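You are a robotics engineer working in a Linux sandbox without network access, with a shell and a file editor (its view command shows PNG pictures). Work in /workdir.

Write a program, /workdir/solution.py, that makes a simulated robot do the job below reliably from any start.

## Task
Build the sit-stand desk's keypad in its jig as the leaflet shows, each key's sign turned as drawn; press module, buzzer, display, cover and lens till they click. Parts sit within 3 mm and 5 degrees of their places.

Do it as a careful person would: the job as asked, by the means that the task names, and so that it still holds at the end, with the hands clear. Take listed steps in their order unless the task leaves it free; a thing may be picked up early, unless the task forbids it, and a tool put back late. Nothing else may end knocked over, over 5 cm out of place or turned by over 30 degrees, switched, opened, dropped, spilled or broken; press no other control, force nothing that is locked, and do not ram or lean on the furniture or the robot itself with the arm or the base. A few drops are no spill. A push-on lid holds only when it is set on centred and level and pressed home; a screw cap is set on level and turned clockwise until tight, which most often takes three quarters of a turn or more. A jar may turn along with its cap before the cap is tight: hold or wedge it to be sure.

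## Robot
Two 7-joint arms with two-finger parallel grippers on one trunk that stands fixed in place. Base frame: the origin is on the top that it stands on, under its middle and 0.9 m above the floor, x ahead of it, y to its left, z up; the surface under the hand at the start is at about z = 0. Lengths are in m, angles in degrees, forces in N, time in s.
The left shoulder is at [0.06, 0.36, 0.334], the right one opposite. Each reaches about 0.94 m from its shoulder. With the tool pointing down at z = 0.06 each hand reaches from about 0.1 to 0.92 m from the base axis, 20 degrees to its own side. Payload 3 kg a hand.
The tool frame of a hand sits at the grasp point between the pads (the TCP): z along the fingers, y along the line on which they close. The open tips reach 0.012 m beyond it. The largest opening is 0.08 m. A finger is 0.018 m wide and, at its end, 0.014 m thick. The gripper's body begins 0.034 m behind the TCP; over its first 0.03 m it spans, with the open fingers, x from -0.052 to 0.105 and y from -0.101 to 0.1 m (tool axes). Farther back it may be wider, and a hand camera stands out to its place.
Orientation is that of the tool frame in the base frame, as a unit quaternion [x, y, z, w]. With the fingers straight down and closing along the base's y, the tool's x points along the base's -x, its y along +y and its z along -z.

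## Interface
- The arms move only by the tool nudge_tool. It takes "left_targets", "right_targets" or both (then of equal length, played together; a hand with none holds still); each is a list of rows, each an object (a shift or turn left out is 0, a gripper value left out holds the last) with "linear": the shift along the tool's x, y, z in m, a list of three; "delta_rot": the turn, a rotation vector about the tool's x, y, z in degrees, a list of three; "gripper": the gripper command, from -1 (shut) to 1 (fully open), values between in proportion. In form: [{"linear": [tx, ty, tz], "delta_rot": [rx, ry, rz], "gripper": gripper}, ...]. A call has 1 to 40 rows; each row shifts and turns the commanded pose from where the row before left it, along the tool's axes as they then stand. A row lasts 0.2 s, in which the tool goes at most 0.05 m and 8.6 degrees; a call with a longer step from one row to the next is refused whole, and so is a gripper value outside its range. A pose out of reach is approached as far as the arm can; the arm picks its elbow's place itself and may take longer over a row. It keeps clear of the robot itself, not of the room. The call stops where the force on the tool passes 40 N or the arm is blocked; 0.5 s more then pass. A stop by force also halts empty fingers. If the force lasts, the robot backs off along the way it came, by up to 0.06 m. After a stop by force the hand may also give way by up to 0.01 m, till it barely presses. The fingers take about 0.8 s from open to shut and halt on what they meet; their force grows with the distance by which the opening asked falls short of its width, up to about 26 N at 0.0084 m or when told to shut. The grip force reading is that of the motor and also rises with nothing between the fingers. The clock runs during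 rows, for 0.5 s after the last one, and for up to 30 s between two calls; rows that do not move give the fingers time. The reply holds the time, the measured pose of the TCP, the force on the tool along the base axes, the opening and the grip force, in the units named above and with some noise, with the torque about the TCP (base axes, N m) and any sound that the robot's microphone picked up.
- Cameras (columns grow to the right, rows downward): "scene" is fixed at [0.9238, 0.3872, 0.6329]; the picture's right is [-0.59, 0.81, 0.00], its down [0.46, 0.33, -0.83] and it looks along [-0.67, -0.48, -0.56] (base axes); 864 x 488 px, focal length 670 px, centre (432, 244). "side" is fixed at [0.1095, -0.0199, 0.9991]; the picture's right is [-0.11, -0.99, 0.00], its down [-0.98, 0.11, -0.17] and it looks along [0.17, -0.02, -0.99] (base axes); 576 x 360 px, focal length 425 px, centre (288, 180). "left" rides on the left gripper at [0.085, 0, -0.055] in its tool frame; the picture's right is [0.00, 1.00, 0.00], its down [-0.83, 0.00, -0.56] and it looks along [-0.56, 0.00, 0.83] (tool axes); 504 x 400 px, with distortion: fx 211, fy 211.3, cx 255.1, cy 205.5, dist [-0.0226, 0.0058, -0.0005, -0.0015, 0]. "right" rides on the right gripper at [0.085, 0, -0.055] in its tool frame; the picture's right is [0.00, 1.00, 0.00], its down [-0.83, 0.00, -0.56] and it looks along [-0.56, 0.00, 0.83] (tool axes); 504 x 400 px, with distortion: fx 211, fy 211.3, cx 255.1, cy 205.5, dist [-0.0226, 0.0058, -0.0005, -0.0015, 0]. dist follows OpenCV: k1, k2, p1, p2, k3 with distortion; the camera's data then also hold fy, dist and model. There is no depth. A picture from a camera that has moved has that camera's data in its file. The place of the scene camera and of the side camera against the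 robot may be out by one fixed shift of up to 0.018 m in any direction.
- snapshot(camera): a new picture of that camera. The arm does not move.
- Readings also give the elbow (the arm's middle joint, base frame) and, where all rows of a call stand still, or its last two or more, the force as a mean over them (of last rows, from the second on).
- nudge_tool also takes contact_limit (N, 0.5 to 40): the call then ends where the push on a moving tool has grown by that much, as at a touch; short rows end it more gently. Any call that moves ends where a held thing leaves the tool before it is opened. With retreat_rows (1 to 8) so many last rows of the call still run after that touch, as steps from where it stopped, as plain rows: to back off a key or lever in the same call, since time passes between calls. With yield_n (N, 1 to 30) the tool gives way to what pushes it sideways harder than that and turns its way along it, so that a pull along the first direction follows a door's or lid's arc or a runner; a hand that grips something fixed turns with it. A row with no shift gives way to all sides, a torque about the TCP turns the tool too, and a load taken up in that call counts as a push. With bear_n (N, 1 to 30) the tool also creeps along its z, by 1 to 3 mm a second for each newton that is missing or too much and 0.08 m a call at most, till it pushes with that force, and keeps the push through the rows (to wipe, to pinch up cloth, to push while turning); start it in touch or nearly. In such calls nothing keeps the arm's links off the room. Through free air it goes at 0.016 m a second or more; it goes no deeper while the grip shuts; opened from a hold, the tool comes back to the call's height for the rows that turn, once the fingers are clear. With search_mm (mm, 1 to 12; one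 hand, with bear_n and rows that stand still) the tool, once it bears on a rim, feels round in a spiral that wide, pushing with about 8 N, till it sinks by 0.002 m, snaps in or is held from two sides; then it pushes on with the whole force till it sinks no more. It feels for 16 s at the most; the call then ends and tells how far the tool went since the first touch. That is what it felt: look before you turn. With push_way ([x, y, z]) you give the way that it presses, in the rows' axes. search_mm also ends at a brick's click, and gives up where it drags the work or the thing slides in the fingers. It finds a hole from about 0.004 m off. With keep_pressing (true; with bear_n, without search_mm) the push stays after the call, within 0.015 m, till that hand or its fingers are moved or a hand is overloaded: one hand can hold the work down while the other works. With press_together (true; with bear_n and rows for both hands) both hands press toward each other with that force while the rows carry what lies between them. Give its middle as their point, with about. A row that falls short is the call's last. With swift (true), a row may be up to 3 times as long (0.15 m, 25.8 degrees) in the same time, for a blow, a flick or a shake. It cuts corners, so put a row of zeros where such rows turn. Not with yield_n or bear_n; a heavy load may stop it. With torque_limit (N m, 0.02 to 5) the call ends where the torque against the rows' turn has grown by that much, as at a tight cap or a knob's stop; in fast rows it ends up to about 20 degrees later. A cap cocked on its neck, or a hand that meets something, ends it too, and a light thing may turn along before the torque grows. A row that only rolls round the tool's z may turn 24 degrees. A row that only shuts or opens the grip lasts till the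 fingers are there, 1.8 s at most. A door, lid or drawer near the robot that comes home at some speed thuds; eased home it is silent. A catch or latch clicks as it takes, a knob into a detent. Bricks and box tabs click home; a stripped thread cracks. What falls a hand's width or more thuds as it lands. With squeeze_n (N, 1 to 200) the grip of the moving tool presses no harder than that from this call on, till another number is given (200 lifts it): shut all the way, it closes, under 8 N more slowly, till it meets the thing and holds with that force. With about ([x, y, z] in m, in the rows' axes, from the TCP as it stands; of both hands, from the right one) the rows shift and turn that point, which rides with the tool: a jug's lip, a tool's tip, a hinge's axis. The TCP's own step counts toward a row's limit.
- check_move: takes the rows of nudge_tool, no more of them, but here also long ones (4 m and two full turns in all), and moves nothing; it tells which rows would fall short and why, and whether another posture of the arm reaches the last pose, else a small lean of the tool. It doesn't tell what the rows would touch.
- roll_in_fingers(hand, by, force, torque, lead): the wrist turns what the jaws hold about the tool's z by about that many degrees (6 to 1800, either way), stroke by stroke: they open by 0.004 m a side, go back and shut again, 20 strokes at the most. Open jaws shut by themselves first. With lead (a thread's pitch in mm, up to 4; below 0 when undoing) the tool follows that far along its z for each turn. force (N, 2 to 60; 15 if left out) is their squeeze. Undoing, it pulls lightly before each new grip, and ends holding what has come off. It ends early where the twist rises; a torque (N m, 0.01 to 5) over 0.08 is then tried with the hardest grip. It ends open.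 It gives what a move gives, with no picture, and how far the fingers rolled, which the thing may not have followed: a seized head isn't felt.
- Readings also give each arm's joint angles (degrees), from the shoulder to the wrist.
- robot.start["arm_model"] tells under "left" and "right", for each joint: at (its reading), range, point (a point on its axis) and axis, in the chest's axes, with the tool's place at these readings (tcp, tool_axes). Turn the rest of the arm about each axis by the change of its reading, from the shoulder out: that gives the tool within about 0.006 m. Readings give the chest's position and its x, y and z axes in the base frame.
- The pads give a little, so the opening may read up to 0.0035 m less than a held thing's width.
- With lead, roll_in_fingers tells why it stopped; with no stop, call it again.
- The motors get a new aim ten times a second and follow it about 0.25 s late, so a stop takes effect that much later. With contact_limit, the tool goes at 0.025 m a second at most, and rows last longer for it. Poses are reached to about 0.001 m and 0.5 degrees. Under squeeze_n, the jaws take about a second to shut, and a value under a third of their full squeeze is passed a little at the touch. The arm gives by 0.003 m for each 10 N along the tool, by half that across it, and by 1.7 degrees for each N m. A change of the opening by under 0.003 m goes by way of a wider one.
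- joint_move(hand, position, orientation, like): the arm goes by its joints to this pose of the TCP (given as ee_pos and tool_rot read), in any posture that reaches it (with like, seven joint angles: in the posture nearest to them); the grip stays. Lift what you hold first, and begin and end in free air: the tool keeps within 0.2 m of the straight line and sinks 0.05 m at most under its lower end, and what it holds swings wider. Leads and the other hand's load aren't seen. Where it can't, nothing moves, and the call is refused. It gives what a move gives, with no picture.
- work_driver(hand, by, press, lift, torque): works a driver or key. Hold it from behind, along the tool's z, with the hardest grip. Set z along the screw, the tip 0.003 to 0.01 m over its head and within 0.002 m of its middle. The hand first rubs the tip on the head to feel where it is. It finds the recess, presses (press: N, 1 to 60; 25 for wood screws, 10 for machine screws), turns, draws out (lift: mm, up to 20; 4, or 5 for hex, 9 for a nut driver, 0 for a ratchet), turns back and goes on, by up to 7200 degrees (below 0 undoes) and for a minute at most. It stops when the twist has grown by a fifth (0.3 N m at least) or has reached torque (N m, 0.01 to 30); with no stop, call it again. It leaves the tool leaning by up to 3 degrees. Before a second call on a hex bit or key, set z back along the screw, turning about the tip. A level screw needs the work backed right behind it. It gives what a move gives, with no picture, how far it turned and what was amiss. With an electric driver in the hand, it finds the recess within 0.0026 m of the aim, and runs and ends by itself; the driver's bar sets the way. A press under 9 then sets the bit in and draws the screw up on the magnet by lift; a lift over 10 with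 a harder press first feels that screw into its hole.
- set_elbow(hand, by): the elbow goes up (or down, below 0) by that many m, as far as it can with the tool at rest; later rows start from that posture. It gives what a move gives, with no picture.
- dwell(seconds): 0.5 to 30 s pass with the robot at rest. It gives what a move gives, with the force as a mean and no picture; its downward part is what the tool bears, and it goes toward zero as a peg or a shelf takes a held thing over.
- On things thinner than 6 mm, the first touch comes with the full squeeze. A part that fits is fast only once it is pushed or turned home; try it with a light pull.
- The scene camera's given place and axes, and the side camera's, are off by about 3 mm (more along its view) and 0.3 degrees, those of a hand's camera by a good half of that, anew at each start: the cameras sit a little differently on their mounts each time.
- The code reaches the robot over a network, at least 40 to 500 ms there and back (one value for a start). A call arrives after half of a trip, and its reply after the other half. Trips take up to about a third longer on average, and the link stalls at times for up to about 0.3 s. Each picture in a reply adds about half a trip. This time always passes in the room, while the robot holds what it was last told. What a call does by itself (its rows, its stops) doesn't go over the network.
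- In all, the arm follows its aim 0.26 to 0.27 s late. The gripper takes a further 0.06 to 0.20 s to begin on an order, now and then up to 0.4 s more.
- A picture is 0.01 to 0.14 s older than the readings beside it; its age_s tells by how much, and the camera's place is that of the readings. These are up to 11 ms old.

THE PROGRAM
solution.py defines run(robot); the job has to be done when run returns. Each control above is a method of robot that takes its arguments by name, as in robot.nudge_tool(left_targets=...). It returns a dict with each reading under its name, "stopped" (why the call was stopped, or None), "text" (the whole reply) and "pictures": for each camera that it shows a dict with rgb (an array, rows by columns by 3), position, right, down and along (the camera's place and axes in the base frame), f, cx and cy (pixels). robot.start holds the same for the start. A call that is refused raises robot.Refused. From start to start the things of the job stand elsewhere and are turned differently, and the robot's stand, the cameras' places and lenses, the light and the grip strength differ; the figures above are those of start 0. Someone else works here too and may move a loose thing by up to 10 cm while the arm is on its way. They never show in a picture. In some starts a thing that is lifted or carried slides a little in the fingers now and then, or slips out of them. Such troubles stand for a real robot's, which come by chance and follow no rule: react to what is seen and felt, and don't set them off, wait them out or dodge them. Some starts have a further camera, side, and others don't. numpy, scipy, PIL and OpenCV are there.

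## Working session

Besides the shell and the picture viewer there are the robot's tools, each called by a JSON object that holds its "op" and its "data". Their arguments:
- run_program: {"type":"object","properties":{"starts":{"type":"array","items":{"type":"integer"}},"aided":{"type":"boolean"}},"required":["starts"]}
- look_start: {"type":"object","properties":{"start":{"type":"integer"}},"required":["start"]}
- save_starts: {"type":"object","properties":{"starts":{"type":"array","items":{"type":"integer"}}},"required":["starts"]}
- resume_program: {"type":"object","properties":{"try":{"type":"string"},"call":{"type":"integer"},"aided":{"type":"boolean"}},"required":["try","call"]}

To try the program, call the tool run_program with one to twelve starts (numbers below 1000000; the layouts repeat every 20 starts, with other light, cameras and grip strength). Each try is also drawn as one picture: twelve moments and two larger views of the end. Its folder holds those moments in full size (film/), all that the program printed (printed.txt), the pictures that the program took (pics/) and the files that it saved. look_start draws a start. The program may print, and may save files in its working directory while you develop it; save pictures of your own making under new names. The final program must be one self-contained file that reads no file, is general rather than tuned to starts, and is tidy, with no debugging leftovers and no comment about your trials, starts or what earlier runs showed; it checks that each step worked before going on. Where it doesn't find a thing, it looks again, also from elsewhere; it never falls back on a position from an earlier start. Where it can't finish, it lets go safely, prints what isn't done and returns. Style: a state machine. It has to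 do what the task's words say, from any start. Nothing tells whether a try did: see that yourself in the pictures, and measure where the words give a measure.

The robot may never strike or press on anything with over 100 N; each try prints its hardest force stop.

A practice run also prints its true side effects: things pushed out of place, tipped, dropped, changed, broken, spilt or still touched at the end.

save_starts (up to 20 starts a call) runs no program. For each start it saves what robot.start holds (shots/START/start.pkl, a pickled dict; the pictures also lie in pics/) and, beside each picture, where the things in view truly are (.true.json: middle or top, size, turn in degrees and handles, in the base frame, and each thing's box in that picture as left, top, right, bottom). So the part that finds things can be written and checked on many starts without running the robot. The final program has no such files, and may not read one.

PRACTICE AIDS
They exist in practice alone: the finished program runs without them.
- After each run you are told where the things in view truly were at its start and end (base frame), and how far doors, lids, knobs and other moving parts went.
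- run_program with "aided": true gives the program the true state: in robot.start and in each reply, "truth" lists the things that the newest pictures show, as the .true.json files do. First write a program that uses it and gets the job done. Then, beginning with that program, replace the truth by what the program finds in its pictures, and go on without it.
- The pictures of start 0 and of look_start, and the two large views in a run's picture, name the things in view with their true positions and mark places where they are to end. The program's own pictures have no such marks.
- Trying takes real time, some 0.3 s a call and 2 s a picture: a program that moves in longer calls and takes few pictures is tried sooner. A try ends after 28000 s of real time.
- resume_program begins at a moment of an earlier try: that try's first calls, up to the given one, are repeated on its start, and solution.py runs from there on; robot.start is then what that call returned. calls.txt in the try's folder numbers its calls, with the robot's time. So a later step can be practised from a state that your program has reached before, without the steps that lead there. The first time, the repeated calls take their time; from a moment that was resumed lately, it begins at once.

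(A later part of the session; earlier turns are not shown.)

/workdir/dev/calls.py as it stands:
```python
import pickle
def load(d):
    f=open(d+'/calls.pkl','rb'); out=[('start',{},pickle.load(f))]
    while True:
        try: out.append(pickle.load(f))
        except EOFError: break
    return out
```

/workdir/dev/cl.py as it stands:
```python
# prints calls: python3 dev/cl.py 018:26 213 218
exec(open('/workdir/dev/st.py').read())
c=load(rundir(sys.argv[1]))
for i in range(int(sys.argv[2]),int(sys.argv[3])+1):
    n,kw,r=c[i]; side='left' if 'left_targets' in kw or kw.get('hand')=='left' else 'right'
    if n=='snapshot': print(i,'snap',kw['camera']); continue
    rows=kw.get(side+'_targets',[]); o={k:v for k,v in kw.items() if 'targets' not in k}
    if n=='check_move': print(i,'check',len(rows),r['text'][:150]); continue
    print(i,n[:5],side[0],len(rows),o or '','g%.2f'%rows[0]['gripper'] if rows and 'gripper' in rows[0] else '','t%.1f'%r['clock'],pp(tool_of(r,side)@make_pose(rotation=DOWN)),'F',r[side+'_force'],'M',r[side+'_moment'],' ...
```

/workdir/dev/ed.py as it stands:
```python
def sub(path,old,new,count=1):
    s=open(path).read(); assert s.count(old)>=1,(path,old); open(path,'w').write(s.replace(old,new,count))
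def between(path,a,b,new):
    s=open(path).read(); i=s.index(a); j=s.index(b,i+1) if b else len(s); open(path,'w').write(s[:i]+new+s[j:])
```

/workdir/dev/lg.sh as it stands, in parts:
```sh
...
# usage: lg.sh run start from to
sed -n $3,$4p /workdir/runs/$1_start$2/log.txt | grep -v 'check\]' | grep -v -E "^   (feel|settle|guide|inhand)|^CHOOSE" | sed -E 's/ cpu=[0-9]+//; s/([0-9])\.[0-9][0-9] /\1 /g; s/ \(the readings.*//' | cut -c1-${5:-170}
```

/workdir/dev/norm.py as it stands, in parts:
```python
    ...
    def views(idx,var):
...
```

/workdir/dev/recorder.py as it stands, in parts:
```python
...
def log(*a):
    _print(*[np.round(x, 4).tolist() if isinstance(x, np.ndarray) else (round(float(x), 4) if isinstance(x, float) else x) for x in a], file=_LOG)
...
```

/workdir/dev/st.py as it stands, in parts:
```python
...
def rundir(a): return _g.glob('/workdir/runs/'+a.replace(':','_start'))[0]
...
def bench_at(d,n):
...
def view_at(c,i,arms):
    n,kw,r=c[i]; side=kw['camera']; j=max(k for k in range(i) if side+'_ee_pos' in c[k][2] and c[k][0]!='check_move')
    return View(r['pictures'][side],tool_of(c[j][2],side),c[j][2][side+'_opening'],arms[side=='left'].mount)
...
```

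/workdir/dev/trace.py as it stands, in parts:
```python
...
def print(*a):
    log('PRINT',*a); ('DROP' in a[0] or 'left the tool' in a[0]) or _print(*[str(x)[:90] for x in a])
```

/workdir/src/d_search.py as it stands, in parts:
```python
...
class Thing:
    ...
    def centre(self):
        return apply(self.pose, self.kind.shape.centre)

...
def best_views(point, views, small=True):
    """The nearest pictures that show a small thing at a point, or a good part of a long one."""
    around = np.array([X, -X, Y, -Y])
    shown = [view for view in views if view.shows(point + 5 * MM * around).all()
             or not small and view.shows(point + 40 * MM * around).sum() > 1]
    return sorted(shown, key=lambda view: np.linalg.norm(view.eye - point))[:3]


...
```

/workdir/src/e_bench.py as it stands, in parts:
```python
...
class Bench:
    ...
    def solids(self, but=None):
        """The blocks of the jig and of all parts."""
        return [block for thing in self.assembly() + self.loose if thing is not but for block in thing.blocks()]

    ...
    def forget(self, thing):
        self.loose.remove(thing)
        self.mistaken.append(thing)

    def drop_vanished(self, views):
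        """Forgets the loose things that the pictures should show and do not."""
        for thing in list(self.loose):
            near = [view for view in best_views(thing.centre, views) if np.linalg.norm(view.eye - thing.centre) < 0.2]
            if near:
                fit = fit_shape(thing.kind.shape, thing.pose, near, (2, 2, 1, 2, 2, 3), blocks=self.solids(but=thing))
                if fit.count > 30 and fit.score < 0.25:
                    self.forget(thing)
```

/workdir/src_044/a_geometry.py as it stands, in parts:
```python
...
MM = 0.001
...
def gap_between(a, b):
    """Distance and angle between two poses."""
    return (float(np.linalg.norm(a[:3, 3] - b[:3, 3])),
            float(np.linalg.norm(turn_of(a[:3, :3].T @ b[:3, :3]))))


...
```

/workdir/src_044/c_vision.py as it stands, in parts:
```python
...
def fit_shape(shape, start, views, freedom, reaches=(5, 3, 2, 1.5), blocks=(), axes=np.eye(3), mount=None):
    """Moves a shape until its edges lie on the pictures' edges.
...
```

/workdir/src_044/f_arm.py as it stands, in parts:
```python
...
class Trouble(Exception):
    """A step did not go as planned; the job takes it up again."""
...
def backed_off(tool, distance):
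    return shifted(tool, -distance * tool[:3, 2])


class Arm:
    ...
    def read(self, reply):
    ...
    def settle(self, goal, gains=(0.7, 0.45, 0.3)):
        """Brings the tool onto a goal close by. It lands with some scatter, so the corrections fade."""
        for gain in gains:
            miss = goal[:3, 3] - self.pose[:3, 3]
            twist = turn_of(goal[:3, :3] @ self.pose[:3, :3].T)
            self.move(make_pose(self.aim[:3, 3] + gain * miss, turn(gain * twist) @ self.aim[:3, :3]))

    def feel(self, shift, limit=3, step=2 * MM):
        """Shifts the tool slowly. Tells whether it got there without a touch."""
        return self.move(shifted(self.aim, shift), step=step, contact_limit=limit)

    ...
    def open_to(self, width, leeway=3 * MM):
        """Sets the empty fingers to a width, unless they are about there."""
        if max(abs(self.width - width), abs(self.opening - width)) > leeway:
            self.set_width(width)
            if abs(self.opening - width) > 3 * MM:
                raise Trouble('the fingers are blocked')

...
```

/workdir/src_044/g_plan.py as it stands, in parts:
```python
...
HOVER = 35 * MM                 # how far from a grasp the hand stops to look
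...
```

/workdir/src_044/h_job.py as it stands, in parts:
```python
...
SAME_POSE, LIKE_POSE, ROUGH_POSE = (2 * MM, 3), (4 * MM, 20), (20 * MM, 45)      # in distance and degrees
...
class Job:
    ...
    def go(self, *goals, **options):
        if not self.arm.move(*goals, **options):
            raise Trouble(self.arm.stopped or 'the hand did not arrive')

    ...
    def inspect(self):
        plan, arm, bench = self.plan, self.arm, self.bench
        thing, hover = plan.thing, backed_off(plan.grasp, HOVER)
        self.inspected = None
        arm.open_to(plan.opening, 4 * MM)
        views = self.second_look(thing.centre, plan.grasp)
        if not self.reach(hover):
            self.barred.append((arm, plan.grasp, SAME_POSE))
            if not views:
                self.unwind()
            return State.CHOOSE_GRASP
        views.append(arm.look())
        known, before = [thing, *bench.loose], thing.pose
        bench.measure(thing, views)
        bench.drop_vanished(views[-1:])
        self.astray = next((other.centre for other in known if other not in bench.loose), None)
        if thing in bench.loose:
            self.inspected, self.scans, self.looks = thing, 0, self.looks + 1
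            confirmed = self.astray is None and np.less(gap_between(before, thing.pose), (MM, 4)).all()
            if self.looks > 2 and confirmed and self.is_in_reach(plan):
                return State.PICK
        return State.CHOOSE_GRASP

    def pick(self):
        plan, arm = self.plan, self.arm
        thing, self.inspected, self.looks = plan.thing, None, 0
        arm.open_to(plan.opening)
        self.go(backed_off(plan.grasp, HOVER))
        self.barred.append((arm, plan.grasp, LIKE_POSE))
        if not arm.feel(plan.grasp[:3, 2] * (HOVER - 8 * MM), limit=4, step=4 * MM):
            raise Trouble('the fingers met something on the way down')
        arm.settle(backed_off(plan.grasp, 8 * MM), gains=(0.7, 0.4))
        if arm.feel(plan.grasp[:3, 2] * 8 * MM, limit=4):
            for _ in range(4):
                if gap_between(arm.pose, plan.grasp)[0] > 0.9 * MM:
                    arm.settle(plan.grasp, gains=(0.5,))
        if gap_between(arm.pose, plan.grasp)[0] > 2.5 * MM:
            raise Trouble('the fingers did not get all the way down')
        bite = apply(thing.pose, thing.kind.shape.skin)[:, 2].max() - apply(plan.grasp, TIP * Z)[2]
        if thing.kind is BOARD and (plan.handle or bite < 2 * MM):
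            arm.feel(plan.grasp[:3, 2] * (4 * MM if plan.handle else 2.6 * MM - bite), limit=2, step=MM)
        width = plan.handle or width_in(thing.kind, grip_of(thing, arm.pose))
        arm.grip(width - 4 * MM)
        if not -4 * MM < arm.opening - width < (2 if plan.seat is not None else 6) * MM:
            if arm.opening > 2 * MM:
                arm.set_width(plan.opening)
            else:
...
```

```bash
cd /workdir; cat dev/pic.py; python3 dev/cl.py 044:209 128 152 | cut -c1-170; grep -n -E "vanished|found|measure" runs/044_start209/log.txt | sed -n 27,50p | cut -c1-130
```

```text
# python3 dev/pic.py RUN:START call call ... -> v/m.png (snapshots at or after these calls)
exec(open('/workdir/dev/st.py').read())
ims=[]
for a in sys.argv[1:]:
    if ':' in a: c=load(rundir(a)); continue
    i=next(i for i in range(int(a),len(c)) if c[i][0]=='snapshot'); im=np.array(list(c[i][2]['pictures'].values())[0]['rgb'])[:,:,::-1].copy()
    cv2.putText(im,str(i),(5,20),0,0.7,(0,0,255),2); ims.append(im)
while len(ims)%3: ims.append(ims[0]*0)
cv2.imwrite('/workdir/v/m.png',np.vstack([np.hstack(ims[i:i+3]) for i in range(0,len(ims),3)]))
128 check 20 every row is in reach
129 nudge r 3 {'squeeze_n': 200} g0.60 t156.7 284.70 49.20 86.30 0.35 29.91 0.00 F [-0.1, 0.5, 0.2] M [-0.03, 0.01, -0.01] o64.1 0.0 [23, 24, 31, 131, 16, 47, 41]  
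130 check 21 every row is in reach
131 check 20 every row is in reach
132 nudge r 20   t161.4 428.50 215.00 71.10 -25.00 -0.24 90.33 F [0.2, -0.7, 0.5] M [0.01, 0.02, -0.01] o64.1 0.1 [46, 60, 23, 65, -32, 83, -17]  
133 snap right
134 check 6 every row is in reach
135 nudge r 6   t163.3 430.20 183.00 64.00 0.08 0.08 90.65 F [0.6, 0.5, -0.5] M [0.03, 0.02, 0.02] o64.1 0.1 [29, 45, 29, 100, -30, 43, -17]  
136 snap right
137 check 4 every row is in reach
138 nudge r 1   t165.1 430.10 184.20 63.90 0.00 0.16 90.00 F [-0.8, 0.0, -0.1] M [-0.03, 0.0, 0.03] o64.1 0.0 [29, 45, 29, 100, -30, 43, -16]  
139 nudge r 7 {'contact_limit': 4}  t167.1 430.20 185.70 37.00 -0.00 0.16 90.08 F [0.4, 0.6, 0.2] M [-0.01, 0.01, -0.03] o64.1 0.1 [31, 49, 28, 98, -32, 41, -15]  
140 nudge r 1   t167.8 430.30 184.80 36.00 0.00 -0.32 90.16 F [-0.1, -0.5, -0.2] M [0.01, 0.03, -0.02] o64.1 0.1 [31, 48, 27, 99, -32, 40, -15]  
141 nudge r 1   t168.6 430.30 184.80 36.00 0.00 -0.32 90.16 F [-0.4, 0.1, -0.5] M [-0.04, -0.03, 0.03] o64.1 0.0 [31, 48, 27, 99, -32, 40, -15]  
142 nudge r 4 {'contact_limit': 4}  t170.2 430.20 184.80 31.30 0.00 -0.16 90.16 F [0.3, -0.4, 0.7] M [-0.01, 0.04, 0.0] o64.1 0.0 [31, 49, 27, 99, -32, 40, -15] stopped i
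143 nudge r 3   t171.4 429.60 185.00 57.50 0.08 0.08 90.00 F [-1.0, 0.4, 0.5] M [0.01, 0.0, 0.0] o64.1 0.0 [30, 46, 28, 100, -31, 42, -16]  
144 check 9 every row is in reach
145 check 4 every row is in reach
146 nudge r 3 {'squeeze_n': 200} g0.95 t173.3 429.60 185.00 57.20 0.08 0.08 90.00 F [-0.2, 0.8, 0.2] M [0.03, 0.01, 0.0] o77.8 0.0 [30, 46, 28, 100, -30, 42, -16]  
147 check 7 every row is in reach
148 check 6 every row is in reach
149 nudge r 6   t175.2 429.80 215.60 70.00 -24.81 0.36 89.83 F [-0.2, -0.3, -0.1] M [-0.04, 0.01, 0.04] o77.8 0.1 [47, 60, 22, 64, -30, 83, -17]  
150 snap right
151 check 6 every row is in reach
152 nudge r 6   t177.1 437.80 186.00 63.00 0.16 0.16 89.84 F [0.5, -0.4, 0.4] M [-0.01, 0.03, 0.03] o77.8 0.0 [30, 46, 28, 99, -30, 43, -17]  
158:   measure radio module 391.34 322.21 8.95 0.00 0.00 32.14 0.75 moved 0.3 2
182:   measure buzzer 502.19 266.49 9.82 -173.15 -24.89 16.36 0.74 moved 1.1 2
197:   found buzzer 337.53 -105.47 14.73 -77.88 45.12 149.91 0.74
201:   measure buzzer 337.86 -104.90 13.67 -76.54 41.25 151.69 0.78 moved 1.2 2
220:   found buzzer 338.57 -101.90 9.15 -0.00 0.00 -0.00 0.73
224:   measure buzzer 338.59 -101.51 8.98 -0.00 0.00 -0.00 0.76 moved 0.4 2
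249:   measure display 339.53 352.79 9.08 -0.00 -0.00 47.05 0.81 moved 0.3 2
278:   measure key dome 315.92 213.26 9.05 0.00 0.00 -0.01 0.82 moved 0.5 2
302:   measure key dome 263.26 245.59 8.97 0.00 0.00 -0.01 0.77 moved 0.6 2
325:   measure key dome 236.15 325.99 9.21 0.00 0.00 -0.00 0.78 moved 0.1 2
351:   measure key dome 254.95 424.11 0.81 -0.00 0.00 0.00 0.78 moved 0.3 2
367:   measure key dome 342.49 -99.51 9.12 -0.00 0.00 150.08 0.87 moved 1.1 2
402:   measure key frame 367.97 115.02 8.89 0.00 -0.00 91.97 0.84 moved 40.7 2
406:   measure key frame 368.21 114.78 8.81 0.00 -0.00 91.98 0.90 moved 0.3 2
429:   measure arrow key 234.36 -235.96 9.12 -0.00 0.00 11.76 0.71 moved 0.4 2
461:   measure arrow key 259.95 -368.50 1.03 0.00 -0.00 106.80 0.77 moved 0.3 1
489:   measure sit key 315.23 -26.14 8.99 -0.00 0.00 101.10 0.71 moved 0.3 2
517:   measure stand key 280.39 -210.69 9.03 0.00 -0.00 26.30 0.77 moved 0.4 2
551:   measure cover 430.17 -84.95 9.18 0.01 -0.00 -89.86 0.73 moved 0.2 2
579:   measure lens 340.25 -211.89 16.99 -0.00 0.00 90.44 0.76 moved 0.2 2
```

```bash
cd /workdir; python3 dev/pic.py 044:209 133 136 152
```

```text
(no output)
```

View /workdir/v/m.png

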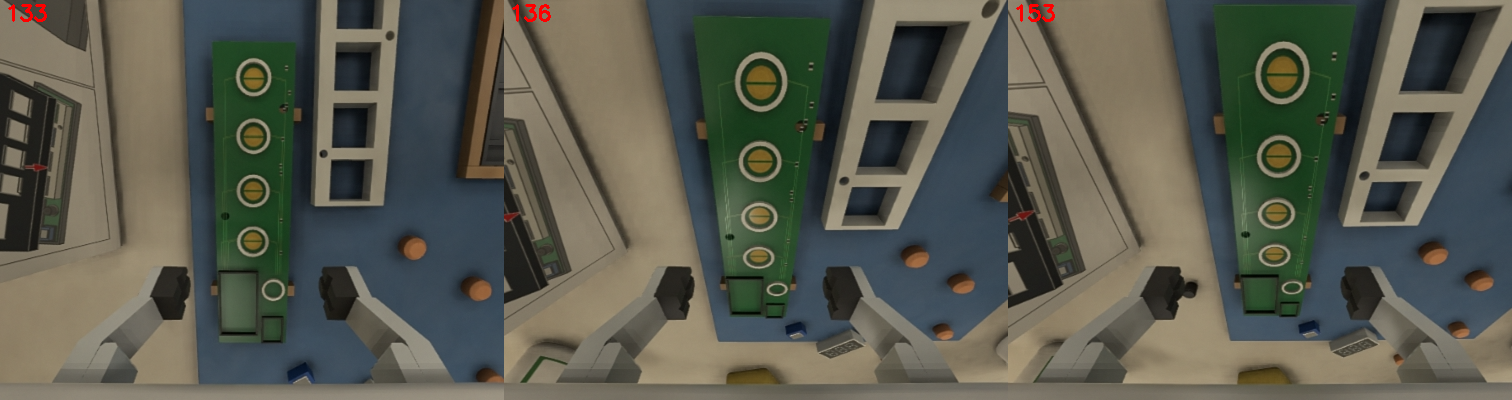

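```bash
cd /workdir; cat > /tmp/v1.py <<'EOF'
exec(open('/workdir/dev/st.py').read())
d=rundir('044:209'); c=load(d)
b,arms=bench_at(d,130)
for i in (133,136,150,153,167,170,185,189):
    i=next(k for k in range(i,len(c)) if c[k][0]=='snapshot')
    v=view_at(c,i,arms); out=[]
    for t in b.loose:
        near=[x for x in best_views(t.centre,[v]) if np.linalg.norm(x.eye-t.centre)<0.25]
        if near:
            f=fit_shape(t.kind.shape,t.pose,near,(2,2,1,2,2,3),blocks=b.solids(but=t))
            out.append('%s %.2f/%d d%.0f'%(t.kind.name,f.score,f.count,1e3*np.linalg.norm(v.eye-t.centre)))
    print(i,out)
EOF
python3 /tmp/v1.py; sed -n '/^def best_views/,/^$/p' src/*.py; sed -n '/^def recognise/,$p' src/d_search.py
```

```text
133 ['key frame 0.19/199 d184', 'circuit board 0.94/307 d141', 'key dome 0.91/114 d234', 'key dome 0.86/113 d188']
136 ['circuit board 0.93/298 d133', 'key dome 0.92/104 d246', 'key dome 0.92/106 d193']
150 ['key frame 0.17/198 d184', 'circuit board 0.96/313 d140', 'key dome 0.90/112 d234', 'key dome 0.86/113 d189']
153 ['circuit board 0.90/314 d131', 'key dome 0.94/104 d249', 'key dome 0.94/106 d195', 'radio module 0.80/122 d249']
169 ['circuit board 0.90/297 d131', 'key dome 0.94/104 d238', 'key dome 0.93/107 d185', 'radio module 0.80/122 d246']
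185 ['circuit board 0.91/307 d140', 'key dome 0.80/113 d181', 'buzzer 0.71/59 d179']
185 ['circuit board 0.91/307 d140', 'key dome 0.80/113 d181', 'buzzer 0.71/59 d179']
202 ['circuit board 0.92/306 d142', 'key dome 0.79/113 d183', 'buzzer 0.69/59 d180']
def best_views(point, views, small=True):
    """The nearest pictures that show a small thing at a point, or a good part of a long one."""
    around = np.array([X, -X, Y, -Y])
    shown = [view for view in views if view.shows(point + 5 * MM * around).all()
             or not small and view.shows(point + 40 * MM * around).sum() > 1]
    return sorted(shown, key=lambda view: np.linalg.norm(view.eye - point))[:3]

def recognise(kind, starts, views, ground, blocks=(), reach=6 * MM, tint=0.0):
    """The thing of a kind that best explains the pictures near some rough poses, without sinking into the ground."""
    shape = kind.shape

    def fit_from(start, freedom, reaches):
        fit = fit_shape(shape, start, views, freedom, reaches, blocks)
        sunk = min(0, *(block.distance(apply(fit.pose, shape.skin)).min() for block in ground))
        return Fit(fit.pose, fit.score * np.exp(-(sunk / (3 * MM)) ** 4), fit.count)

    def best_of(slid):
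        fits = [fit_from(fit.pose, (2, 2, 0.2, 0.02, 0.02, 6) if lies_flat(fit.pose) else (2, 2, 1.5, 6, 6, 6),
                         (3, 2, 1.5)) for fit in sorted(slid, key=lambda fit: -fit.evidence)[:6]]
        return max(fits, key=lambda fit: fit.evidence * (1.1 if lies_flat(fit.pose) else 1))

    fit = best_of(slide(shape, shape.turned(start, rotation), views, reach, blocks)
                  for start in starts for rotation in lookalikes(kind))
    for _ in range(0 if kind.small else 3):
        other = best_of(slide(shape, fit.pose @ twin, views, reach, blocks) for twin in [np.eye(4), *twins(kind)])
        if other.evidence < 1.03 * fit.evidence:
            break
        fit = other
    freer = fit_from(fit.pose, (1, 1, 1, 4, 4, 3), (2, 1.5))
    return as_thing(kind, freer if freer.score > fit.score + 0.06 else fit, views, blocks, tint)
```

```bash
cd /workdir; grep -n -B4 -A14 "blocked" runs/044_start202/log.txt | grep -v 'check\]' | sed -E 's/ cpu=[0-9]+//' | cut -c1-220 | head -40; grep -c -E "did not get all the way|met something" runs/03[789]*/log.txt runs/04[0-4]*/log.txt 2>/dev/null | grep -v ":0"
```

```text
462-   guide key frame 28.75 0.18 0.77 -0.00 -0.01 0.04
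463-   placed arrow key 0.04 -0.10 -0.01 0.15 0.86 -0.24 0.76 2
464-NEXT_STEP #861 t=932.1 right arrow key
465-CHOOSE_GRASP #861 t=932.1 right sit key
466:   [863 nudge] stopped in row 10 (right hand): the arm was blocked (arm near the robot's body); the commanded pose is now the measured one
467:PRINT sit key: stopped in row 10 (right hand): the arm was blocked (arm near the robot's body); the commanded pose is now the measured one
468-RECOVER #863 t=936.4 right sit key
469-   [869 set_e] right hand out of reach, approached as far as the arm can: row 1
470-   unwound right 223.00 -51.30 95.70 20.74 -0.14 -137.05 [-10.0, 10.0, 58.0, 173.0, -23.0, -15.0, -154.0] -> 379.90 -149.80 300.10 0.11 -0.23 -0.11 [15.0, -28.0, 18.0, 151.0, 10.0, 56.0, 26.0]
471-CHOOSE_GRASP #870 t=951.1 right sit key
472-   plan left sit key direct cost 2.1 open 29 grasp 244.05 -157.86 29.21 -0.00 -0.00 94.33
473-INSPECT #875 t=960.2 left sit key
475-   [879 nudge] left hand out of reach, approached as far as the arm can: row 33 (row 33: joint 2, 7 at its end (1 is at the shoulder); short by 0.009 m and 4.0 degrees)
runs/038_start66/log.txt:11
runs/039_start87/log.txt:1
runs/039_start95/log.txt:1
runs/040_start108/log.txt:1
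runs/041_start100/log.txt:2
runs/044_start209/log.txt:9
```

```bash
cd /workdir; cat > dev/van.py <<'EOF'
# scores of all known loose things in the single pictures of INSPECT, against the truth
exec(open('/workdir/dev/st.py').read())
import re
cv2.setNumThreads(1)
NAMES={'circuit board':'circuit board','key dome':'key dome','key frame':'key frame','arrow key':'arrow keycap','sit key':'sit keycap','stand key':'stand keycap','radio module':'radio module','buzzer':'buzzer','display':'height display','cover':'keypad cover','lens':'display lens'}
for a in sys.argv[1:]:
    d=rundir(a); c=load(d); L=open(d+'/log.txt').read()
    marks=[(m[1],int(m[2])) for m in re.finditer(r'^([A-Z_]+) #(\d+)',L,re.M)]
    n=0
    for (s,i0),(_,i1) in zip(marks,marks[1:]):
        if s!='INSPECT': continue
        b,arms=bench_at(d,i0)
        snaps=[k for k in range(i0,i1+1) if k<len(c) and c[k][0]=='snapshot' and k>i0]
        for j,i in enumerate(snaps):
            v=view_at(c,i,arms); truth=c[i][2].get('truth') or []
            for t in b.loose:
                if best_views(t.centre,[v],t.kind.small) and np.linalg.norm(v.eye-t.centre)<0.22:
                    f=fit_shape(t.kind.shape,t.pose,[v],(2,2,1,2,2,3),blocks=b.solids(but=t)); n+=1
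                    if f.score<0.4 and f.count>30:
                        ds=[np.linalg.norm(np.array(x.get('middle',[9,9,9]))[:2]-t.centre[:2]) for x in truth if x['name']==NAMES[t.kind.name]]
                        print(a,i,'last' if j==len(snaps)-1 else 'first',t.kind.name,'%.2f/%d'%(f.score,f.count),'d%.0f'%(1e3*np.linalg.norm(v.eye-t.centre)),'centre' if best_views(t.centre,[v]) else 'part','truth off %.0f'%(1e3*min(ds)) if ds else 'no truth',flush=True)
    print(a,'tests',n)
EOF
(timeout 500 python3 dev/van.py 044:200 044:201 044:202 044:203 044:204 044:205 042:120 042:121 042:122 > /tmp/van1.txt 2>&1 &  timeout 500 python3 dev/van.py 044:206 044:207 044:208 044:209 044:210 044:211 042:123 042:124 042:125 > /tmp/van2.txt 2>&1; wait); cat /tmp/van1.txt /tmp/van2.txt | head -120
```

```text
044:200 tests 93
044:201 tests 91
044:202 tests 94
044:203 170 last radio module 0.03/101 d131 centre truth off 12220
044:203 tests 96
044:204 173 first key frame 0.15/217 d193 centre truth off 12454
044:204 176 last key frame 0.16/162 d154 part truth off 12454
044:204 tests 75
044:205 tests 102
042:120 tests 119
042:121 420 first key dome 0.26/102 d125 centre truth off 12581
042:121 423 last key dome 0.24/88 d111 centre truth off 12581
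042:121 tests 104
042:122 tests 160
044:206 tests 55
044:207 tests 77
044:208 168 first key frame 0.11/211 d198 centre truth off 12501
044:208 171 last key frame 0.12/242 d198 centre truth off 12501
044:208 tests 72
044:209 133 first key frame 0.19/199 d184 centre truth off 12428
044:209 136 last key frame 0.16/144 d139 part truth off 12428
044:209 150 first key frame 0.18/198 d184 centre truth off 12428
044:209 153 last key frame 0.25/127 d142 part truth off 12428
044:209 166 first key frame 0.19/195 d185 centre truth off 12428
044:209 169 last key frame 0.21/145 d132 part truth off 12428
044:209 246 last key frame 0.18/129 d219 part truth off 12428
044:209 263 last key frame 0.19/186 d217 part truth off 12428
044:209 519 first key frame 0.14/212 d182 centre truth off 12428
044:209 522 last key frame 0.19/162 d156 part truth off 12428
044:209 699 first key frame 0.12/266 d142 centre truth off 12428
044:209 702 last key frame 0.12/287 d130 centre truth off 12428
044:209 tests 135
044:210 tests 115
044:211 tests 91
042:123 193 first circuit board 0.26/310 d138 centre truth off 12294
042:123 862 first arrow key 0.38/127 d142 centre truth off 12437
042:123 865 last arrow key 0.27/159 d133 centre truth off 12437
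042:123 tests 127
042:124 tests 96
042:125 309 last radio module 0.38/76 d130 centre truth off 12438
042:125 333 first radio module 0.39/101 d138 centre truth off 12439
042:125 336 last radio module 0.32/101 d126 centre truth off 12439
042:125 341 first radio module 0.33/69 d137 centre truth off 12439
042:125 1314 first sit key 0.36/132 d142 centre truth off 12450
042:125 1317 last sit key 0.32/164 d135 centre truth off 12450
042:125 tests 175
```

```bash
cd /workdir; grep -h "measure key frame" runs/044_start204/log.txt runs/044_start208/log.txt | cut -c1-100; grep -n -E "vanished|found key frame" runs/044_start204/log.txt runs/044_start208/log.txt | cut -c1-120
cat > /tmp/e45.py <<'EOF'
exec(open('/workdir/dev/ed.py').read())
J,B='src/h_job.py','src/e_bench.py'
between(B,"    def drop_vanished(self, views):",None,'''    def drop_vanished(self, views, but=None):
        """Forgets the loose things that the pictures should show and do not."""
        for thing in list(self.loose):
            near = [view for view in best_views(thing.centre, views, thing.kind.small)
                    if np.linalg.norm(view.eye - thing.centre) < 0.22]
            if near and thing is not but:
                fit = fit_shape(thing.kind.shape, thing.pose, near, (2, 2, 1, 2, 2, 3), blocks=self.solids(but=thing))
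                if fit.count > (30 if thing.kind.small else 100) and fit.score < 0.25:
                    self.forget(thing)
''')
sub(J,"""        bench.drop_vanished(views[-1:])
""","""        bench.drop_vanished(views[-1:])
        bench.drop_vanished(views[:-1], but=thing)
""")
between(J,"    def pick(self):","        bite = apply",'''    def descend(self, grasp):
        """Feels the open fingers down from above a grasp. Tells whether they got there."""
        arm = self.arm
        if not arm.feel(grasp[:3, 2] * (HOVER - 8 * MM), limit=4, step=4 * MM):
            return False
        arm.settle(backed_off(grasp, 8 * MM), gains=(0.7, 0.4))
        if arm.feel(grasp[:3, 2] * 8 * MM, limit=4):
            for _ in range(4):
                if gap_between(arm.pose, grasp)[0] > 0.9 * MM:
                    arm.settle(grasp, gains=(0.5,))
        return gap_between(arm.pose, grasp)[0] < 2.5 * MM

    def pick(self):
        plan, arm = self.plan, self.arm
        thing, self.inspected, self.looks = plan.thing, None, 0
        arm.open_to(plan.opening)
        self.go(backed_off(plan.grasp, HOVER))
        self.barred.append((arm, plan.grasp, LIKE_POSE))
        if not self.descend(plan.grasp):
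            self.astray = thing.centre
            raise Trouble('the fingers met something on the way down')
''')
EOF
python3 /tmp/e45.py; awk 'length>120{print FILENAME": "FNR}' src/*.py; diff -r src src_044; a=$(grep -n "did not get all" runs/038_start66/log.txt | head -1 | cut -d: -f1); sed -n "$((a-10)),$((a+14))p" runs/038_start66/log.txt | cut -c1-140
```

```text
   measure key frame 352.06 78.66 8.97 -0.01 -0.00 113.04 0.90 moved 0.1 2
   measure key frame 326.59 38.79 8.90 -0.01 0.00 89.19 0.89 moved 0.7 2
runs/044_start204/log.txt:8:   found key frame 339.36 50.78 8.64 -0.00 -0.00 112.97 0.83
runs/044_start204/log.txt:118:   vanished key frame 339.36 50.78 8.64 -0.00 -0.00 112.97
runs/044_start204/log.txt:119:   found key frame 352.11 78.66 9.09 -0.00 -0.00 112.99 0.94
runs/044_start208/log.txt:6:   found key frame 339.78 -14.99 8.99 0.00 -0.00 89.98 0.88
runs/044_start208/log.txt:48:   vanished key frame 339.78 -14.99 8.99 0.00 -0.00 89.98
runs/044_start208/log.txt:51:   found key frame 327.09 39.02 9.33 0.01 -0.00 89.43 0.96
diff -r src/e_bench.py src_044/e_bench.py
294c294
<     def drop_vanished(self, views, but=None):
---
>     def drop_vanished(self, views):
297,299c297,298
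<             near = [view for view in best_views(thing.centre, views, thing.kind.small)
<                     if np.linalg.norm(view.eye - thing.centre) < 0.22]
<             if near and thing is not but:
---
>             near = [view for view in best_views(thing.centre, views) if np.linalg.norm(view.eye - thing.centre) < 0.2]
>             if near:
301c300
<                 if fit.count > (30 if thing.kind.small else 100) and fit.score < 0.25:
---
>                 if fit.count > 30 and fit.score < 0.25:
diff -r src/h_job.py src_044/h_job.py
352d351
<         bench.drop_vanished(views[:-1], but=thing)
361,372d359
<     def descend(self, grasp):
<         """Feels the open fingers down from above a grasp. Tells whether they got there."""
<         arm = self.arm
<         if not arm.feel(grasp[:3, 2] * (HOVER - 8 * MM), limit=4, step=4 * MM):
<             return False
<         arm.settle(backed_off(grasp, 8 * MM), gains=(0.7, 0.4))
<         if arm.feel(grasp[:3, 2] * 8 * MM, limit=4):
<             for _ in range(4):
<                 if gap_between(arm.pose, grasp)[0] > 0.9 * MM:
<                     arm.settle(grasp, gains=(0.5,))
<         return gap_between(arm.pose, grasp)[0] < 2.5 * MM
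< 
379,380c366
<         if not self.descend(plan.grasp):
<             self.astray = thing.centre
---
>         if not arm.feel(plan.grasp[:3, 2] * (HOVER - 8 * MM), limit=4, step=4 * MM):
381a368,374
>         arm.settle(backed_off(plan.grasp, 8 * MM), gains=(0.7, 0.4))
>         if arm.feel(plan.grasp[:3, 2] * 8 * MM, limit=4):
>             for _ in range(4):
>                 if gap_between(arm.pose, plan.grasp)[0] > 0.9 * MM:
>                     arm.settle(plan.grasp, gains=(0.5,))
>         if gap_between(arm.pose, plan.grasp)[0] > 2.5 * MM:
>             raise Trouble('the fingers did not get all the way down')
   unwound right 364.00 -40.20 49.10 48.85 0.49 -89.82 [137.0, -70.0, -128.0, 136.0, -134.0, 1.0, -149.0] -> 379.50 -149.80 299.90 -0.11 0.1
   plan left key dome shift cost 7.3 open 24 grasp 365.01 -7.70 26.92 -23.65 -1.09 -87.35
INSPECT #567 t=814.0 cpu=142 left key dome
   measure key dome 365.09 -7.85 18.44 -133.72 -120.49 84.04 0.70 moved 0.1 2
CHOOSE_GRASP #575 t=826.3 cpu=143 left key dome
   plan left key dome shift cost 5.2 open 26 grasp 365.30 -9.28 27.09 -23.51 -3.54 -81.45
PICK #576 t=826.3 cpu=175 left key dome
   feel True  {'limit': 4, 'step': 0.004} 363.30 -6.70 34.60 -23.30 -3.69 -81.55 [-1.4, 0.4, -0.1]
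   settle [-0.5, -0.5, -0.0] 0.4
   feel False  {'limit': 4} 365.10 -6.70 33.80 -23.72 -3.47 -81.55 [-0.2, 0.4, 0.7]
PRINT key dome: the fingers did not get all the way down
RECOVER #581 t=864.1 cpu=175 left key dome
CHOOSE_GRASP #582 t=865.6 cpu=175 left key dome
   [583 check] left hand would fall short: row 13, 14, 15, 16, 18, 20 (row 13: joint 6, 7 at its end (1 is at the shoulder); short by 0.01 m
   [584 check] left hand would fall short: row 14, 15, 16, 17, 18, 20, 23 (row 14: joint 6, 7 at its end (1 is at the shoulder); short by 0.
   plan right key dome shift cost 7.4 open 25 grasp 365.67 -12.28 25.12 20.98 2.75 97.48
INSPECT #587 t=903.8 cpu=215 right key dome
   measure key dome 365.29 -8.66 18.82 176.28 -2.57 -1.68 0.65 moved 0.9 2
CHOOSE_GRASP #595 t=915.9 cpu=215 right key dome
   plan right key dome shift cost 19.5 open 23 grasp 365.30 -11.76 28.29 26.00 0.06 90.00
PICK #596 t=915.9 cpu=216 right key dome
   feel True  {'limit': 4, 'step': 0.004} 367.40 -14.20 35.60 26.15 -0.00 90.00 [0.6, -0.2, 0.5]
   settle [-0.0, -0.1, -0.1] 0.2
   feel False  {'limit': 4} 366.20 -13.90 34.00 26.24 -0.10 89.92 [-0.7, -0.2, 0.4]
PRINT key dome: the fingers did not get all the way down
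```

```bash
cd /workdir; cat src/a_geometry.py src/c_vision.py
```

```text
"""Builds the sit-stand desk's keypad in its jig.

The hands' cameras find the mat, the jig and the parts by fitting the parts' edges to the pictures. A state machine
(Job) then works through the leaflet's steps: it looks at a part from close by, takes it, checks it in the fingers,
puts it in by feel, and checks it by eye and by its click. A part that is moved, slips or falls is looked for again.
Lengths are in m unless they are said to be in mm, angles are in degrees, and poses are 4 x 4 matrices.
"""
import itertools
import re
from collections import Counter
from contextlib import suppress
from dataclasses import dataclass, field
from enum import Enum, auto
from functools import cache, cached_property

import cv2
import numpy as np
from scipy.optimize import differential_evolution
from scipy.spatial.transform import Rotation

MM = 0.001
X, Y, Z = np.eye(3)


# ---------------------------------------------------------------- geometry

def unit(v):
    return v / (np.linalg.norm(v, axis=-1, keepdims=True) + 1e-12)


def turn(axis, degrees=1.0):
    """Rotation matrix about an axis; with one argument, from a rotation vector in degrees."""
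    return Rotation.from_rotvec(np.asarray(axis, float) * degrees, degrees=True).as_matrix()


def turn_of(rotation):
    return Rotation.from_matrix(rotation).as_rotvec(degrees=True)


def wrap(degrees, period=360.0):
    return (degrees + period / 2) % period - period / 2


def angle_between(a, b):
    return float(np.degrees(np.arccos(np.clip(unit(a) @ unit(b), -1, 1))))


def swing(a, b):
    """Rotation vector (degrees) of the shortest turn from direction a to direction b."""
    return unit(np.cross(a, b)) * angle_between(a, b)


def make_pose(position=(0, 0, 0), rotation=None):
    pose = np.eye(4)
    pose[:3, 3] = position
    if rotation is not None:
        pose[:3, :3] = rotation
    return pose


def flat_pose(position, yaw):
    return make_pose(position, turn(Z, yaw))


def inverse(pose):
    return make_pose(-pose[:3, :3].T @ pose[:3, 3], pose[:3, :3].T)


def apply(pose, points):
    return np.asarray(points) @ pose[:3, :3].T + pose[:3, 3]


def shifted(pose, shift):
    return make_pose(pose[:3, 3] + shift, pose[:3, :3])


def yaw_of(pose):
    return float(np.degrees(np.arctan2(pose[1, 0] - pose[0, 1], pose[0, 0] + pose[1, 1])))


def tilt_of(pose):
    return angle_between(pose[:3, 2], Z)


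def gap_between(a, b):
    """Distance and angle between two poses."""
    return (float(np.linalg.norm(a[:3, 3] - b[:3, 3])),
            float(np.linalg.norm(turn_of(a[:3, :3].T @ b[:3, :3]))))


@dataclass
class Block:
    """A solid box, or a cylinder along its z."""
    pose: np.ndarray
    half: np.ndarray
    round: bool = False

    @staticmethod
    def of(x, y, z, round=False):
        """From three (low, high) ranges in mm."""
        ranges = np.sort(np.array([x, y, z], float)) * MM
        return Block(make_pose(ranges.mean(1)), np.ptp(ranges, axis=1) / 2, round)

    def at(self, pose, grow=0.0):
        return Block(pose @ self.pose, self.half + grow, self.round)

    @cached_property
    def bounds(self):
        reach = np.abs(self.pose[:3, :3]) @ self.half
        return self.pose[:3, 3] - reach, self.pose[:3, 3] + reach

    def distance(self, points):
        """Distance from the surface, below zero inside."""
        local = np.abs(apply(inverse(self.pose), points))
        beyond = local - self.half
        if self.round:
            beyond = np.c_[np.hypot(local[:, 0], local[:, 1]) - self.half[0], beyond[:, 2]]
        return np.linalg.norm(np.maximum(beyond, 0), axis=1) + np.minimum(beyond.max(1), 0)

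    def hides(self, points, eye):
        """Which of the points the block hides from the eye."""
        to_local = inverse(self.pose)
        start = apply(to_local, points)
        way = apply(to_local, eye) - start + 1e-12
        a, b = (-self.half - start) / way, (self.half - start) / way
        enter, leave = np.minimum(a, b).max(1), np.maximum(a, b).min(1)
        if self.round:
            length = (way[:, :2] ** 2).sum(1)
            nearest = -(start[:, :2] * way[:, :2]).sum(1) / length
            miss = ((start[:, :2] + nearest[:, None] * way[:, :2]) ** 2).sum(1)
            chord = np.sqrt(np.maximum(self.half[0] ** 2 - miss, 0) / length)
            enter, leave = np.maximum(enter, nearest - chord), np.minimum(leave, nearest + chord)
        return np.maximum(enter, 0) < np.minimum(leave, 1)

    def skin(self, spacing):
        """Points spread over the surface."""
        ticks = [np.linspace(-1, 1, 2 * int(np.ceil(h / spacing)) + 1) for h in self.half]
        grid = np.stack(np.meshgrid(*ticks), -1).reshape(-1, 3)
        grid = grid[(np.abs(grid) > 1 - 1e-9).any(1)]
        if self.round:
            grid[:, :2] = unit(grid[:, :2]) * np.abs(grid[:, :2]).max(1, keepdims=True)
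        return apply(self.pose, grid * self.half)


# ---------------------------------------------------------------- pictures and edge fitting

CAMERA = make_pose((0.085, 0, -0.055), turn(Y, -34.25) @ turn(Z, 90))
FULL_OPENING = 0.08
TIP = 12 * MM


def finger_blocks(opening):
    """The two fingers in the tool frame."""
    inner = opening / MM / 2
    return [Block.of((-wide, wide), (side * (inner + near), side * (inner + far)), span)
            for wide, near, far, span in ((9, 0, 14, (-7, 12)), (10, 6, 21, (-18, -3)), (11, 8, 28, (-34, -18)))
            for side in (-1, 1)]


@dataclass
class Mount:
    """What is known of one hand camera's errors."""
    error: np.ndarray = field(default_factory=lambda: np.zeros(7))      # shift, turn and scale in its own frame
    offsets: list = field(default_factory=list)                         # its stated places against the tool's
    white: np.ndarray = field(default_factory=lambda: np.ones(3))       # the table's colour in its pictures
    contrast: float = 48.0      # the steepness of its clearest edges, which is less if it is dim or blurred

    def balance(self, views):
        pixels = np.concatenate([view.rgb[:250:5, ::5].reshape(-1, 3) for view in views])
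        by_blue = pixels[np.argsort(pixels[:, 2] / (pixels[:, 0] + 1))]
        self.white = np.median(by_blue[len(pixels) // 12:len(pixels) // 3], axis=0)
        self.contrast = np.percentile([np.linalg.norm(slopes_of(view.rgb[:250]), axis=2) for view in views], 99)


def slopes_of(image):
    """The slope at each spot as a complex number."""
    return cv2.Sobel(image, -1, 1, 0, scale=1 / 8) + 1j * cv2.Sobel(image, -1, 0, 1, scale=1 / 8)


def likeness(rgb, colour):
    """From 0 to 1: how much white-balanced pixels look like a colour, in shade or with some gloss."""
    rgb = np.maximum(rgb, 0) + 0.02
    hue = np.stack([np.log(rgb[..., 0] / rgb[..., 1]), np.log(rgb[..., 2] / rgb[..., 1])], -1)
    strength = np.hypot(*colour[:2])
    along = np.array(colour[:2]) / strength
    return np.exp(-((hue @ along - strength) / (0.08 + 0.35 * strength)) ** 2
                  - ((hue @ [-along[1], along[0]]) / (0.07 + 0.15 * strength)) ** 2
                  - ((np.log(rgb.mean(-1)) - colour[2]) / 0.8) ** 2)


def grain_of(rgb, faint):
    """Each spot's edge direction as a doubled angle, with a strength that levels off at 1."""
    doubled = (slopes_of(np.log(np.maximum(rgb, 0) + 0.1).astype(np.float32)) ** 2).sum(-1)
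    doubled /= np.abs(doubled) + faint ** 2
    return np.stack([doubled.real, doubled.imag], -1)


class View:
    """One picture of a hand camera, with the pose of the tool that carried it."""

    def __init__(self, picture, tool, opening, mount):
        self.rgb = cv2.GaussianBlur(np.asarray(picture['rgb'], np.float32), (0, 0), 0.5)
        axes = Rotation.from_matrix(np.c_[picture['right'], picture['down'], picture['along']])
        self.stated = make_pose(picture['position'], axes.as_matrix())
        self.focal = np.array([picture['f'], picture.get('fy', picture['f'])])
        self.centre = np.array([picture['cx'], picture['cy']])
        self.distortion = np.array(picture.get('dist', np.zeros(5)), float)
        self.mount = mount
        mount.offsets.append(self.stated[:3, 3] - (tool @ CAMERA)[:3, 3])
        self.remount()
        self.open = np.zeros(self.rgb.shape[:2], np.uint8)
        self.open[4:-4, 4:-4] = 1
        for block in [*finger_blocks(opening), Block.of((-24, 22), (-102, 102), (-60, -34))]:
            outline = self.project(block.at(self.tool, 1.0 * MM).skin(0.03))
            cv2.fillConvexPoly(self.open, cv2.convexHull(outline.round().astype(np.int32)), 0)

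    def remount(self):
        """Takes over what the mount knows by now."""
        error, nominal = self.mount.error, shifted(self.stated, -np.median(self.mount.offsets, axis=0))
        self.tool = nominal @ inverse(CAMERA)
        self.camera = nominal @ make_pose(error[:3], turn(error[3:6]))
        self.eye = self.camera[:3, 3]
        self.zoom = 1 + error[6]

    @cached_property
    def grain(self):
        return grain_of(self.rgb / self.mount.white, 0.12)

    def project(self, points):
        local = (np.asarray(points) - self.eye) @ self.camera[:3, :3]
        depth = np.maximum(local[..., 2], 1e-3)
        x, y = np.clip(local[..., 0] / depth, -3, 3), np.clip(local[..., 1] / depth, -3, 3)
        k1, k2, p1, p2, k3 = self.distortion
        r2 = np.minimum(x * x + y * y, 3)
        radial = 1 + r2 * (k1 + r2 * (k2 + r2 * k3))
        bent = np.stack([x * radial + 2 * p1 * x * y + p2 * (r2 + 2 * x * x),
                         y * radial + p1 * (r2 + 2 * y * y) + 2 * p2 * x * y], -1)
        return bent * self.focal * self.zoom + self.centre

    def rays(self, pixels):
        plain = (np.asarray(pixels, float).reshape(-1, 1, 2) - self.centre) / (self.focal * self.zoom)
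        ideal = cv2.undistortPoints(plain, np.eye(3), self.distortion)[:, 0]
        return unit(np.c_[ideal, np.ones(len(ideal))] @ self.camera[:3, :3].T)

    def sample(self, pixels):
        pixels = np.asarray(pixels, np.float32)
        return cv2.remap(self.rgb, pixels[..., 0], pixels[..., 1], cv2.INTER_CUBIC, None, cv2.BORDER_REPLICATE)

    def colours(self, points):
        pixels = self.project(points if points.ndim == 3 else points[None])
        return self.sample(pixels).reshape(points.shape) / self.mount.white

    def shows(self, points, blocks=()):
        pixels = np.clip(self.project(points).round().astype(int), 0, np.array(self.open.shape[::-1]) - 1)
        shown = self.open[pixels[..., 1], pixels[..., 0]] > 0
        for block in blocks:
            shown &= ~block.hides(points, self.eye)
        return shown

    def outline(self, shape, pose, blocks):
        """A shape's edge points that show in the picture, their pixels and the way the edges run there."""
        points, tangents = shape.seen_from(apply(inverse(pose), self.eye))
        shown = self.shows(apply(pose, points), blocks)
        pixels = self.project(apply(pose, points[shown]))
        return points[shown], pixels, unit(self.project(apply(pose, (points + 1e-4 * tangents)[shown])) - pixels)

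    def find_edges(self, pixels, along, reach):
        """Looks across each model edge: where the picture's edge lies, its normal and its strength."""
        normals = np.c_[-along[:, 1], along[:, 0]]
        steps = np.arange(-reach - 1, reach + 1.01, 0.25)
        across = pixels[:, None] + normals[:, None] * steps[:, None]
        profile = sum(self.sample(across + k * along[:, None]) for k in (-1, 0, 1)) / 3
        slope = np.linalg.norm(profile[:, 4:] - profile[:, :-4], axis=2)
        before, middle, after = slope[:, :-2], slope[:, 1:-1], slope[:, 2:]
        steps = steps[3:-3]
        peaks = np.where((middle > before) & (middle >= after), middle, 0)
        best = np.arange(len(pixels)), (np.sqrt(peaks) * np.exp(-(steps / reach) ** 2)).argmax(1)
        bend = np.minimum(before[best] - 2 * middle[best] + after[best], -1e-6)
        offsets = steps[best[1]] + 0.25 * np.clip(0.5 * (before[best] - after[best]) / bend, -1, 1)
        return pixels + normals * offsets[:, None], normals, peaks[best] / self.mount.contrast


@dataclass
class Fit:
    pose: np.ndarray
    score: float
    count: int

    @property
    def evidence(self):
        """Grows with each edge point that is found and falls with each one that is missing."""
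        return self.count * (self.score - 0.3)


def slide(shape, start, views, reach, blocks=(), axes=(X, Y)):
    """Tries all shifts along two axes up to a reach, for where the pictures' edges run most like the shape's."""
    centre = apply(start, shape.centre)
    step = min(np.linalg.norm(view.eye - centre) / view.focal[0] for view in views)
    ticks = np.linspace(-reach, reach, 2 * int(reach / step) + 1)
    shifts = np.stack(np.meshgrid(ticks, ticks), -1).reshape(-1, 2) @ axes
    total, count = np.zeros(len(shifts)), 0
    for view in views:
        _, pixels, along = view.outline(shape, start, blocks)
        if len(pixels):
            moved = pixels + (view.project(centre + shifts) - view.project(centre))[:, None]
            doubled = -(along @ [1, 1j]) ** 2
            grain = cv2.remap(view.grain, moved.astype(np.float32), None, cv2.INTER_LINEAR)
            total += grain.reshape(len(shifts), -1) @ np.c_[doubled.real, doubled.imag].ravel()
            count += len(pixels)
    return Fit(shifted(start, shifts[total.argmax()]), total.max() / max(count, 1), count)


def fit_shape(shape, start, views, freedom, reaches=(5, 3, 2, 1.5), blocks=(), axes=np.eye(3), mount=None):
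    """Moves a shape until its edges lie on the pictures' edges.

    freedom holds how far it may plausibly be from start: three shifts (mm) and three turns
    (degrees) along axes. If mount is given, the camera's mount is fitted too.
    The score is the share of the edge points that found a clear edge right under them;
    it is less if those of one direction found none.
    """
    scale = np.r_[np.array(freedom[:3]) * MM, freedom[3:]]
    if mount is not None:
        scale = np.r_[scale, [3 * MM] * 3, [0.3] * 3, 0.002]
        first_error = mount.error
    pivot = apply(start, shape.centre)

    def pose_for(state):
        change = state * scale
        if mount is not None:
            mount.error = first_error + change[6:]
            for view in views:
                view.remount()
        rotation = turn(axes @ change[3:6])
        return make_pose(pivot - rotation @ pivot + axes @ change[:3], rotation) @ start

    def misses(state):
        pose = pose_for(state)
        return np.concatenate([((view.project(apply(pose, points)) - found) * normals).sum(1)
                               for view, points, found, normals in matches])

    state = np.zeros(len(scale))
    for reach in reaches:
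        pose, matches, strengths = pose_for(state), [], []
        for view in views:
            points, pixels, along = view.outline(shape, pose, blocks)
            if len(points):
                found, normals, strength = view.find_edges(pixels, along, reach)
                matches.append((view, points, found, normals))
                strengths.append(strength)
        if not matches:
            return Fit(pose, 0.0, 0)
        trust = np.clip((np.concatenate(strengths) - 0.04) / 0.17, 0, 1)
        miss = misses(state)
        slopes = np.stack([(misses(state + step) - miss) / 1e-3 for step in 1e-3 * np.eye(len(state))], 1)
        change = np.zeros(len(state))
        for width in (reach / 2, reach / 3, reach / 4, reach / 4):
            weights = trust / (1 + ((miss + slopes @ change) / width) ** 2) / (2 * width) ** 2
            weighted = slopes.T * weights
            change = -np.linalg.solve(weighted @ slopes + np.eye(len(state)), weighted @ miss + state)
        state = state + change
    found = trust * np.exp(-(misses(state) / 0.8) ** 2)
    ways = (np.concatenate([match[3] for match in matches]) @ [[1, 0.7, 0, -0.7], [0, 0.7, 1, 0.7]]) ** 4
    weakest = ((found @ ways + 1) / (ways.sum(0) + 1)).min()
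    return Fit(pose_for(state), float(min(found.mean(), weakest + 0.25)), len(found))
```

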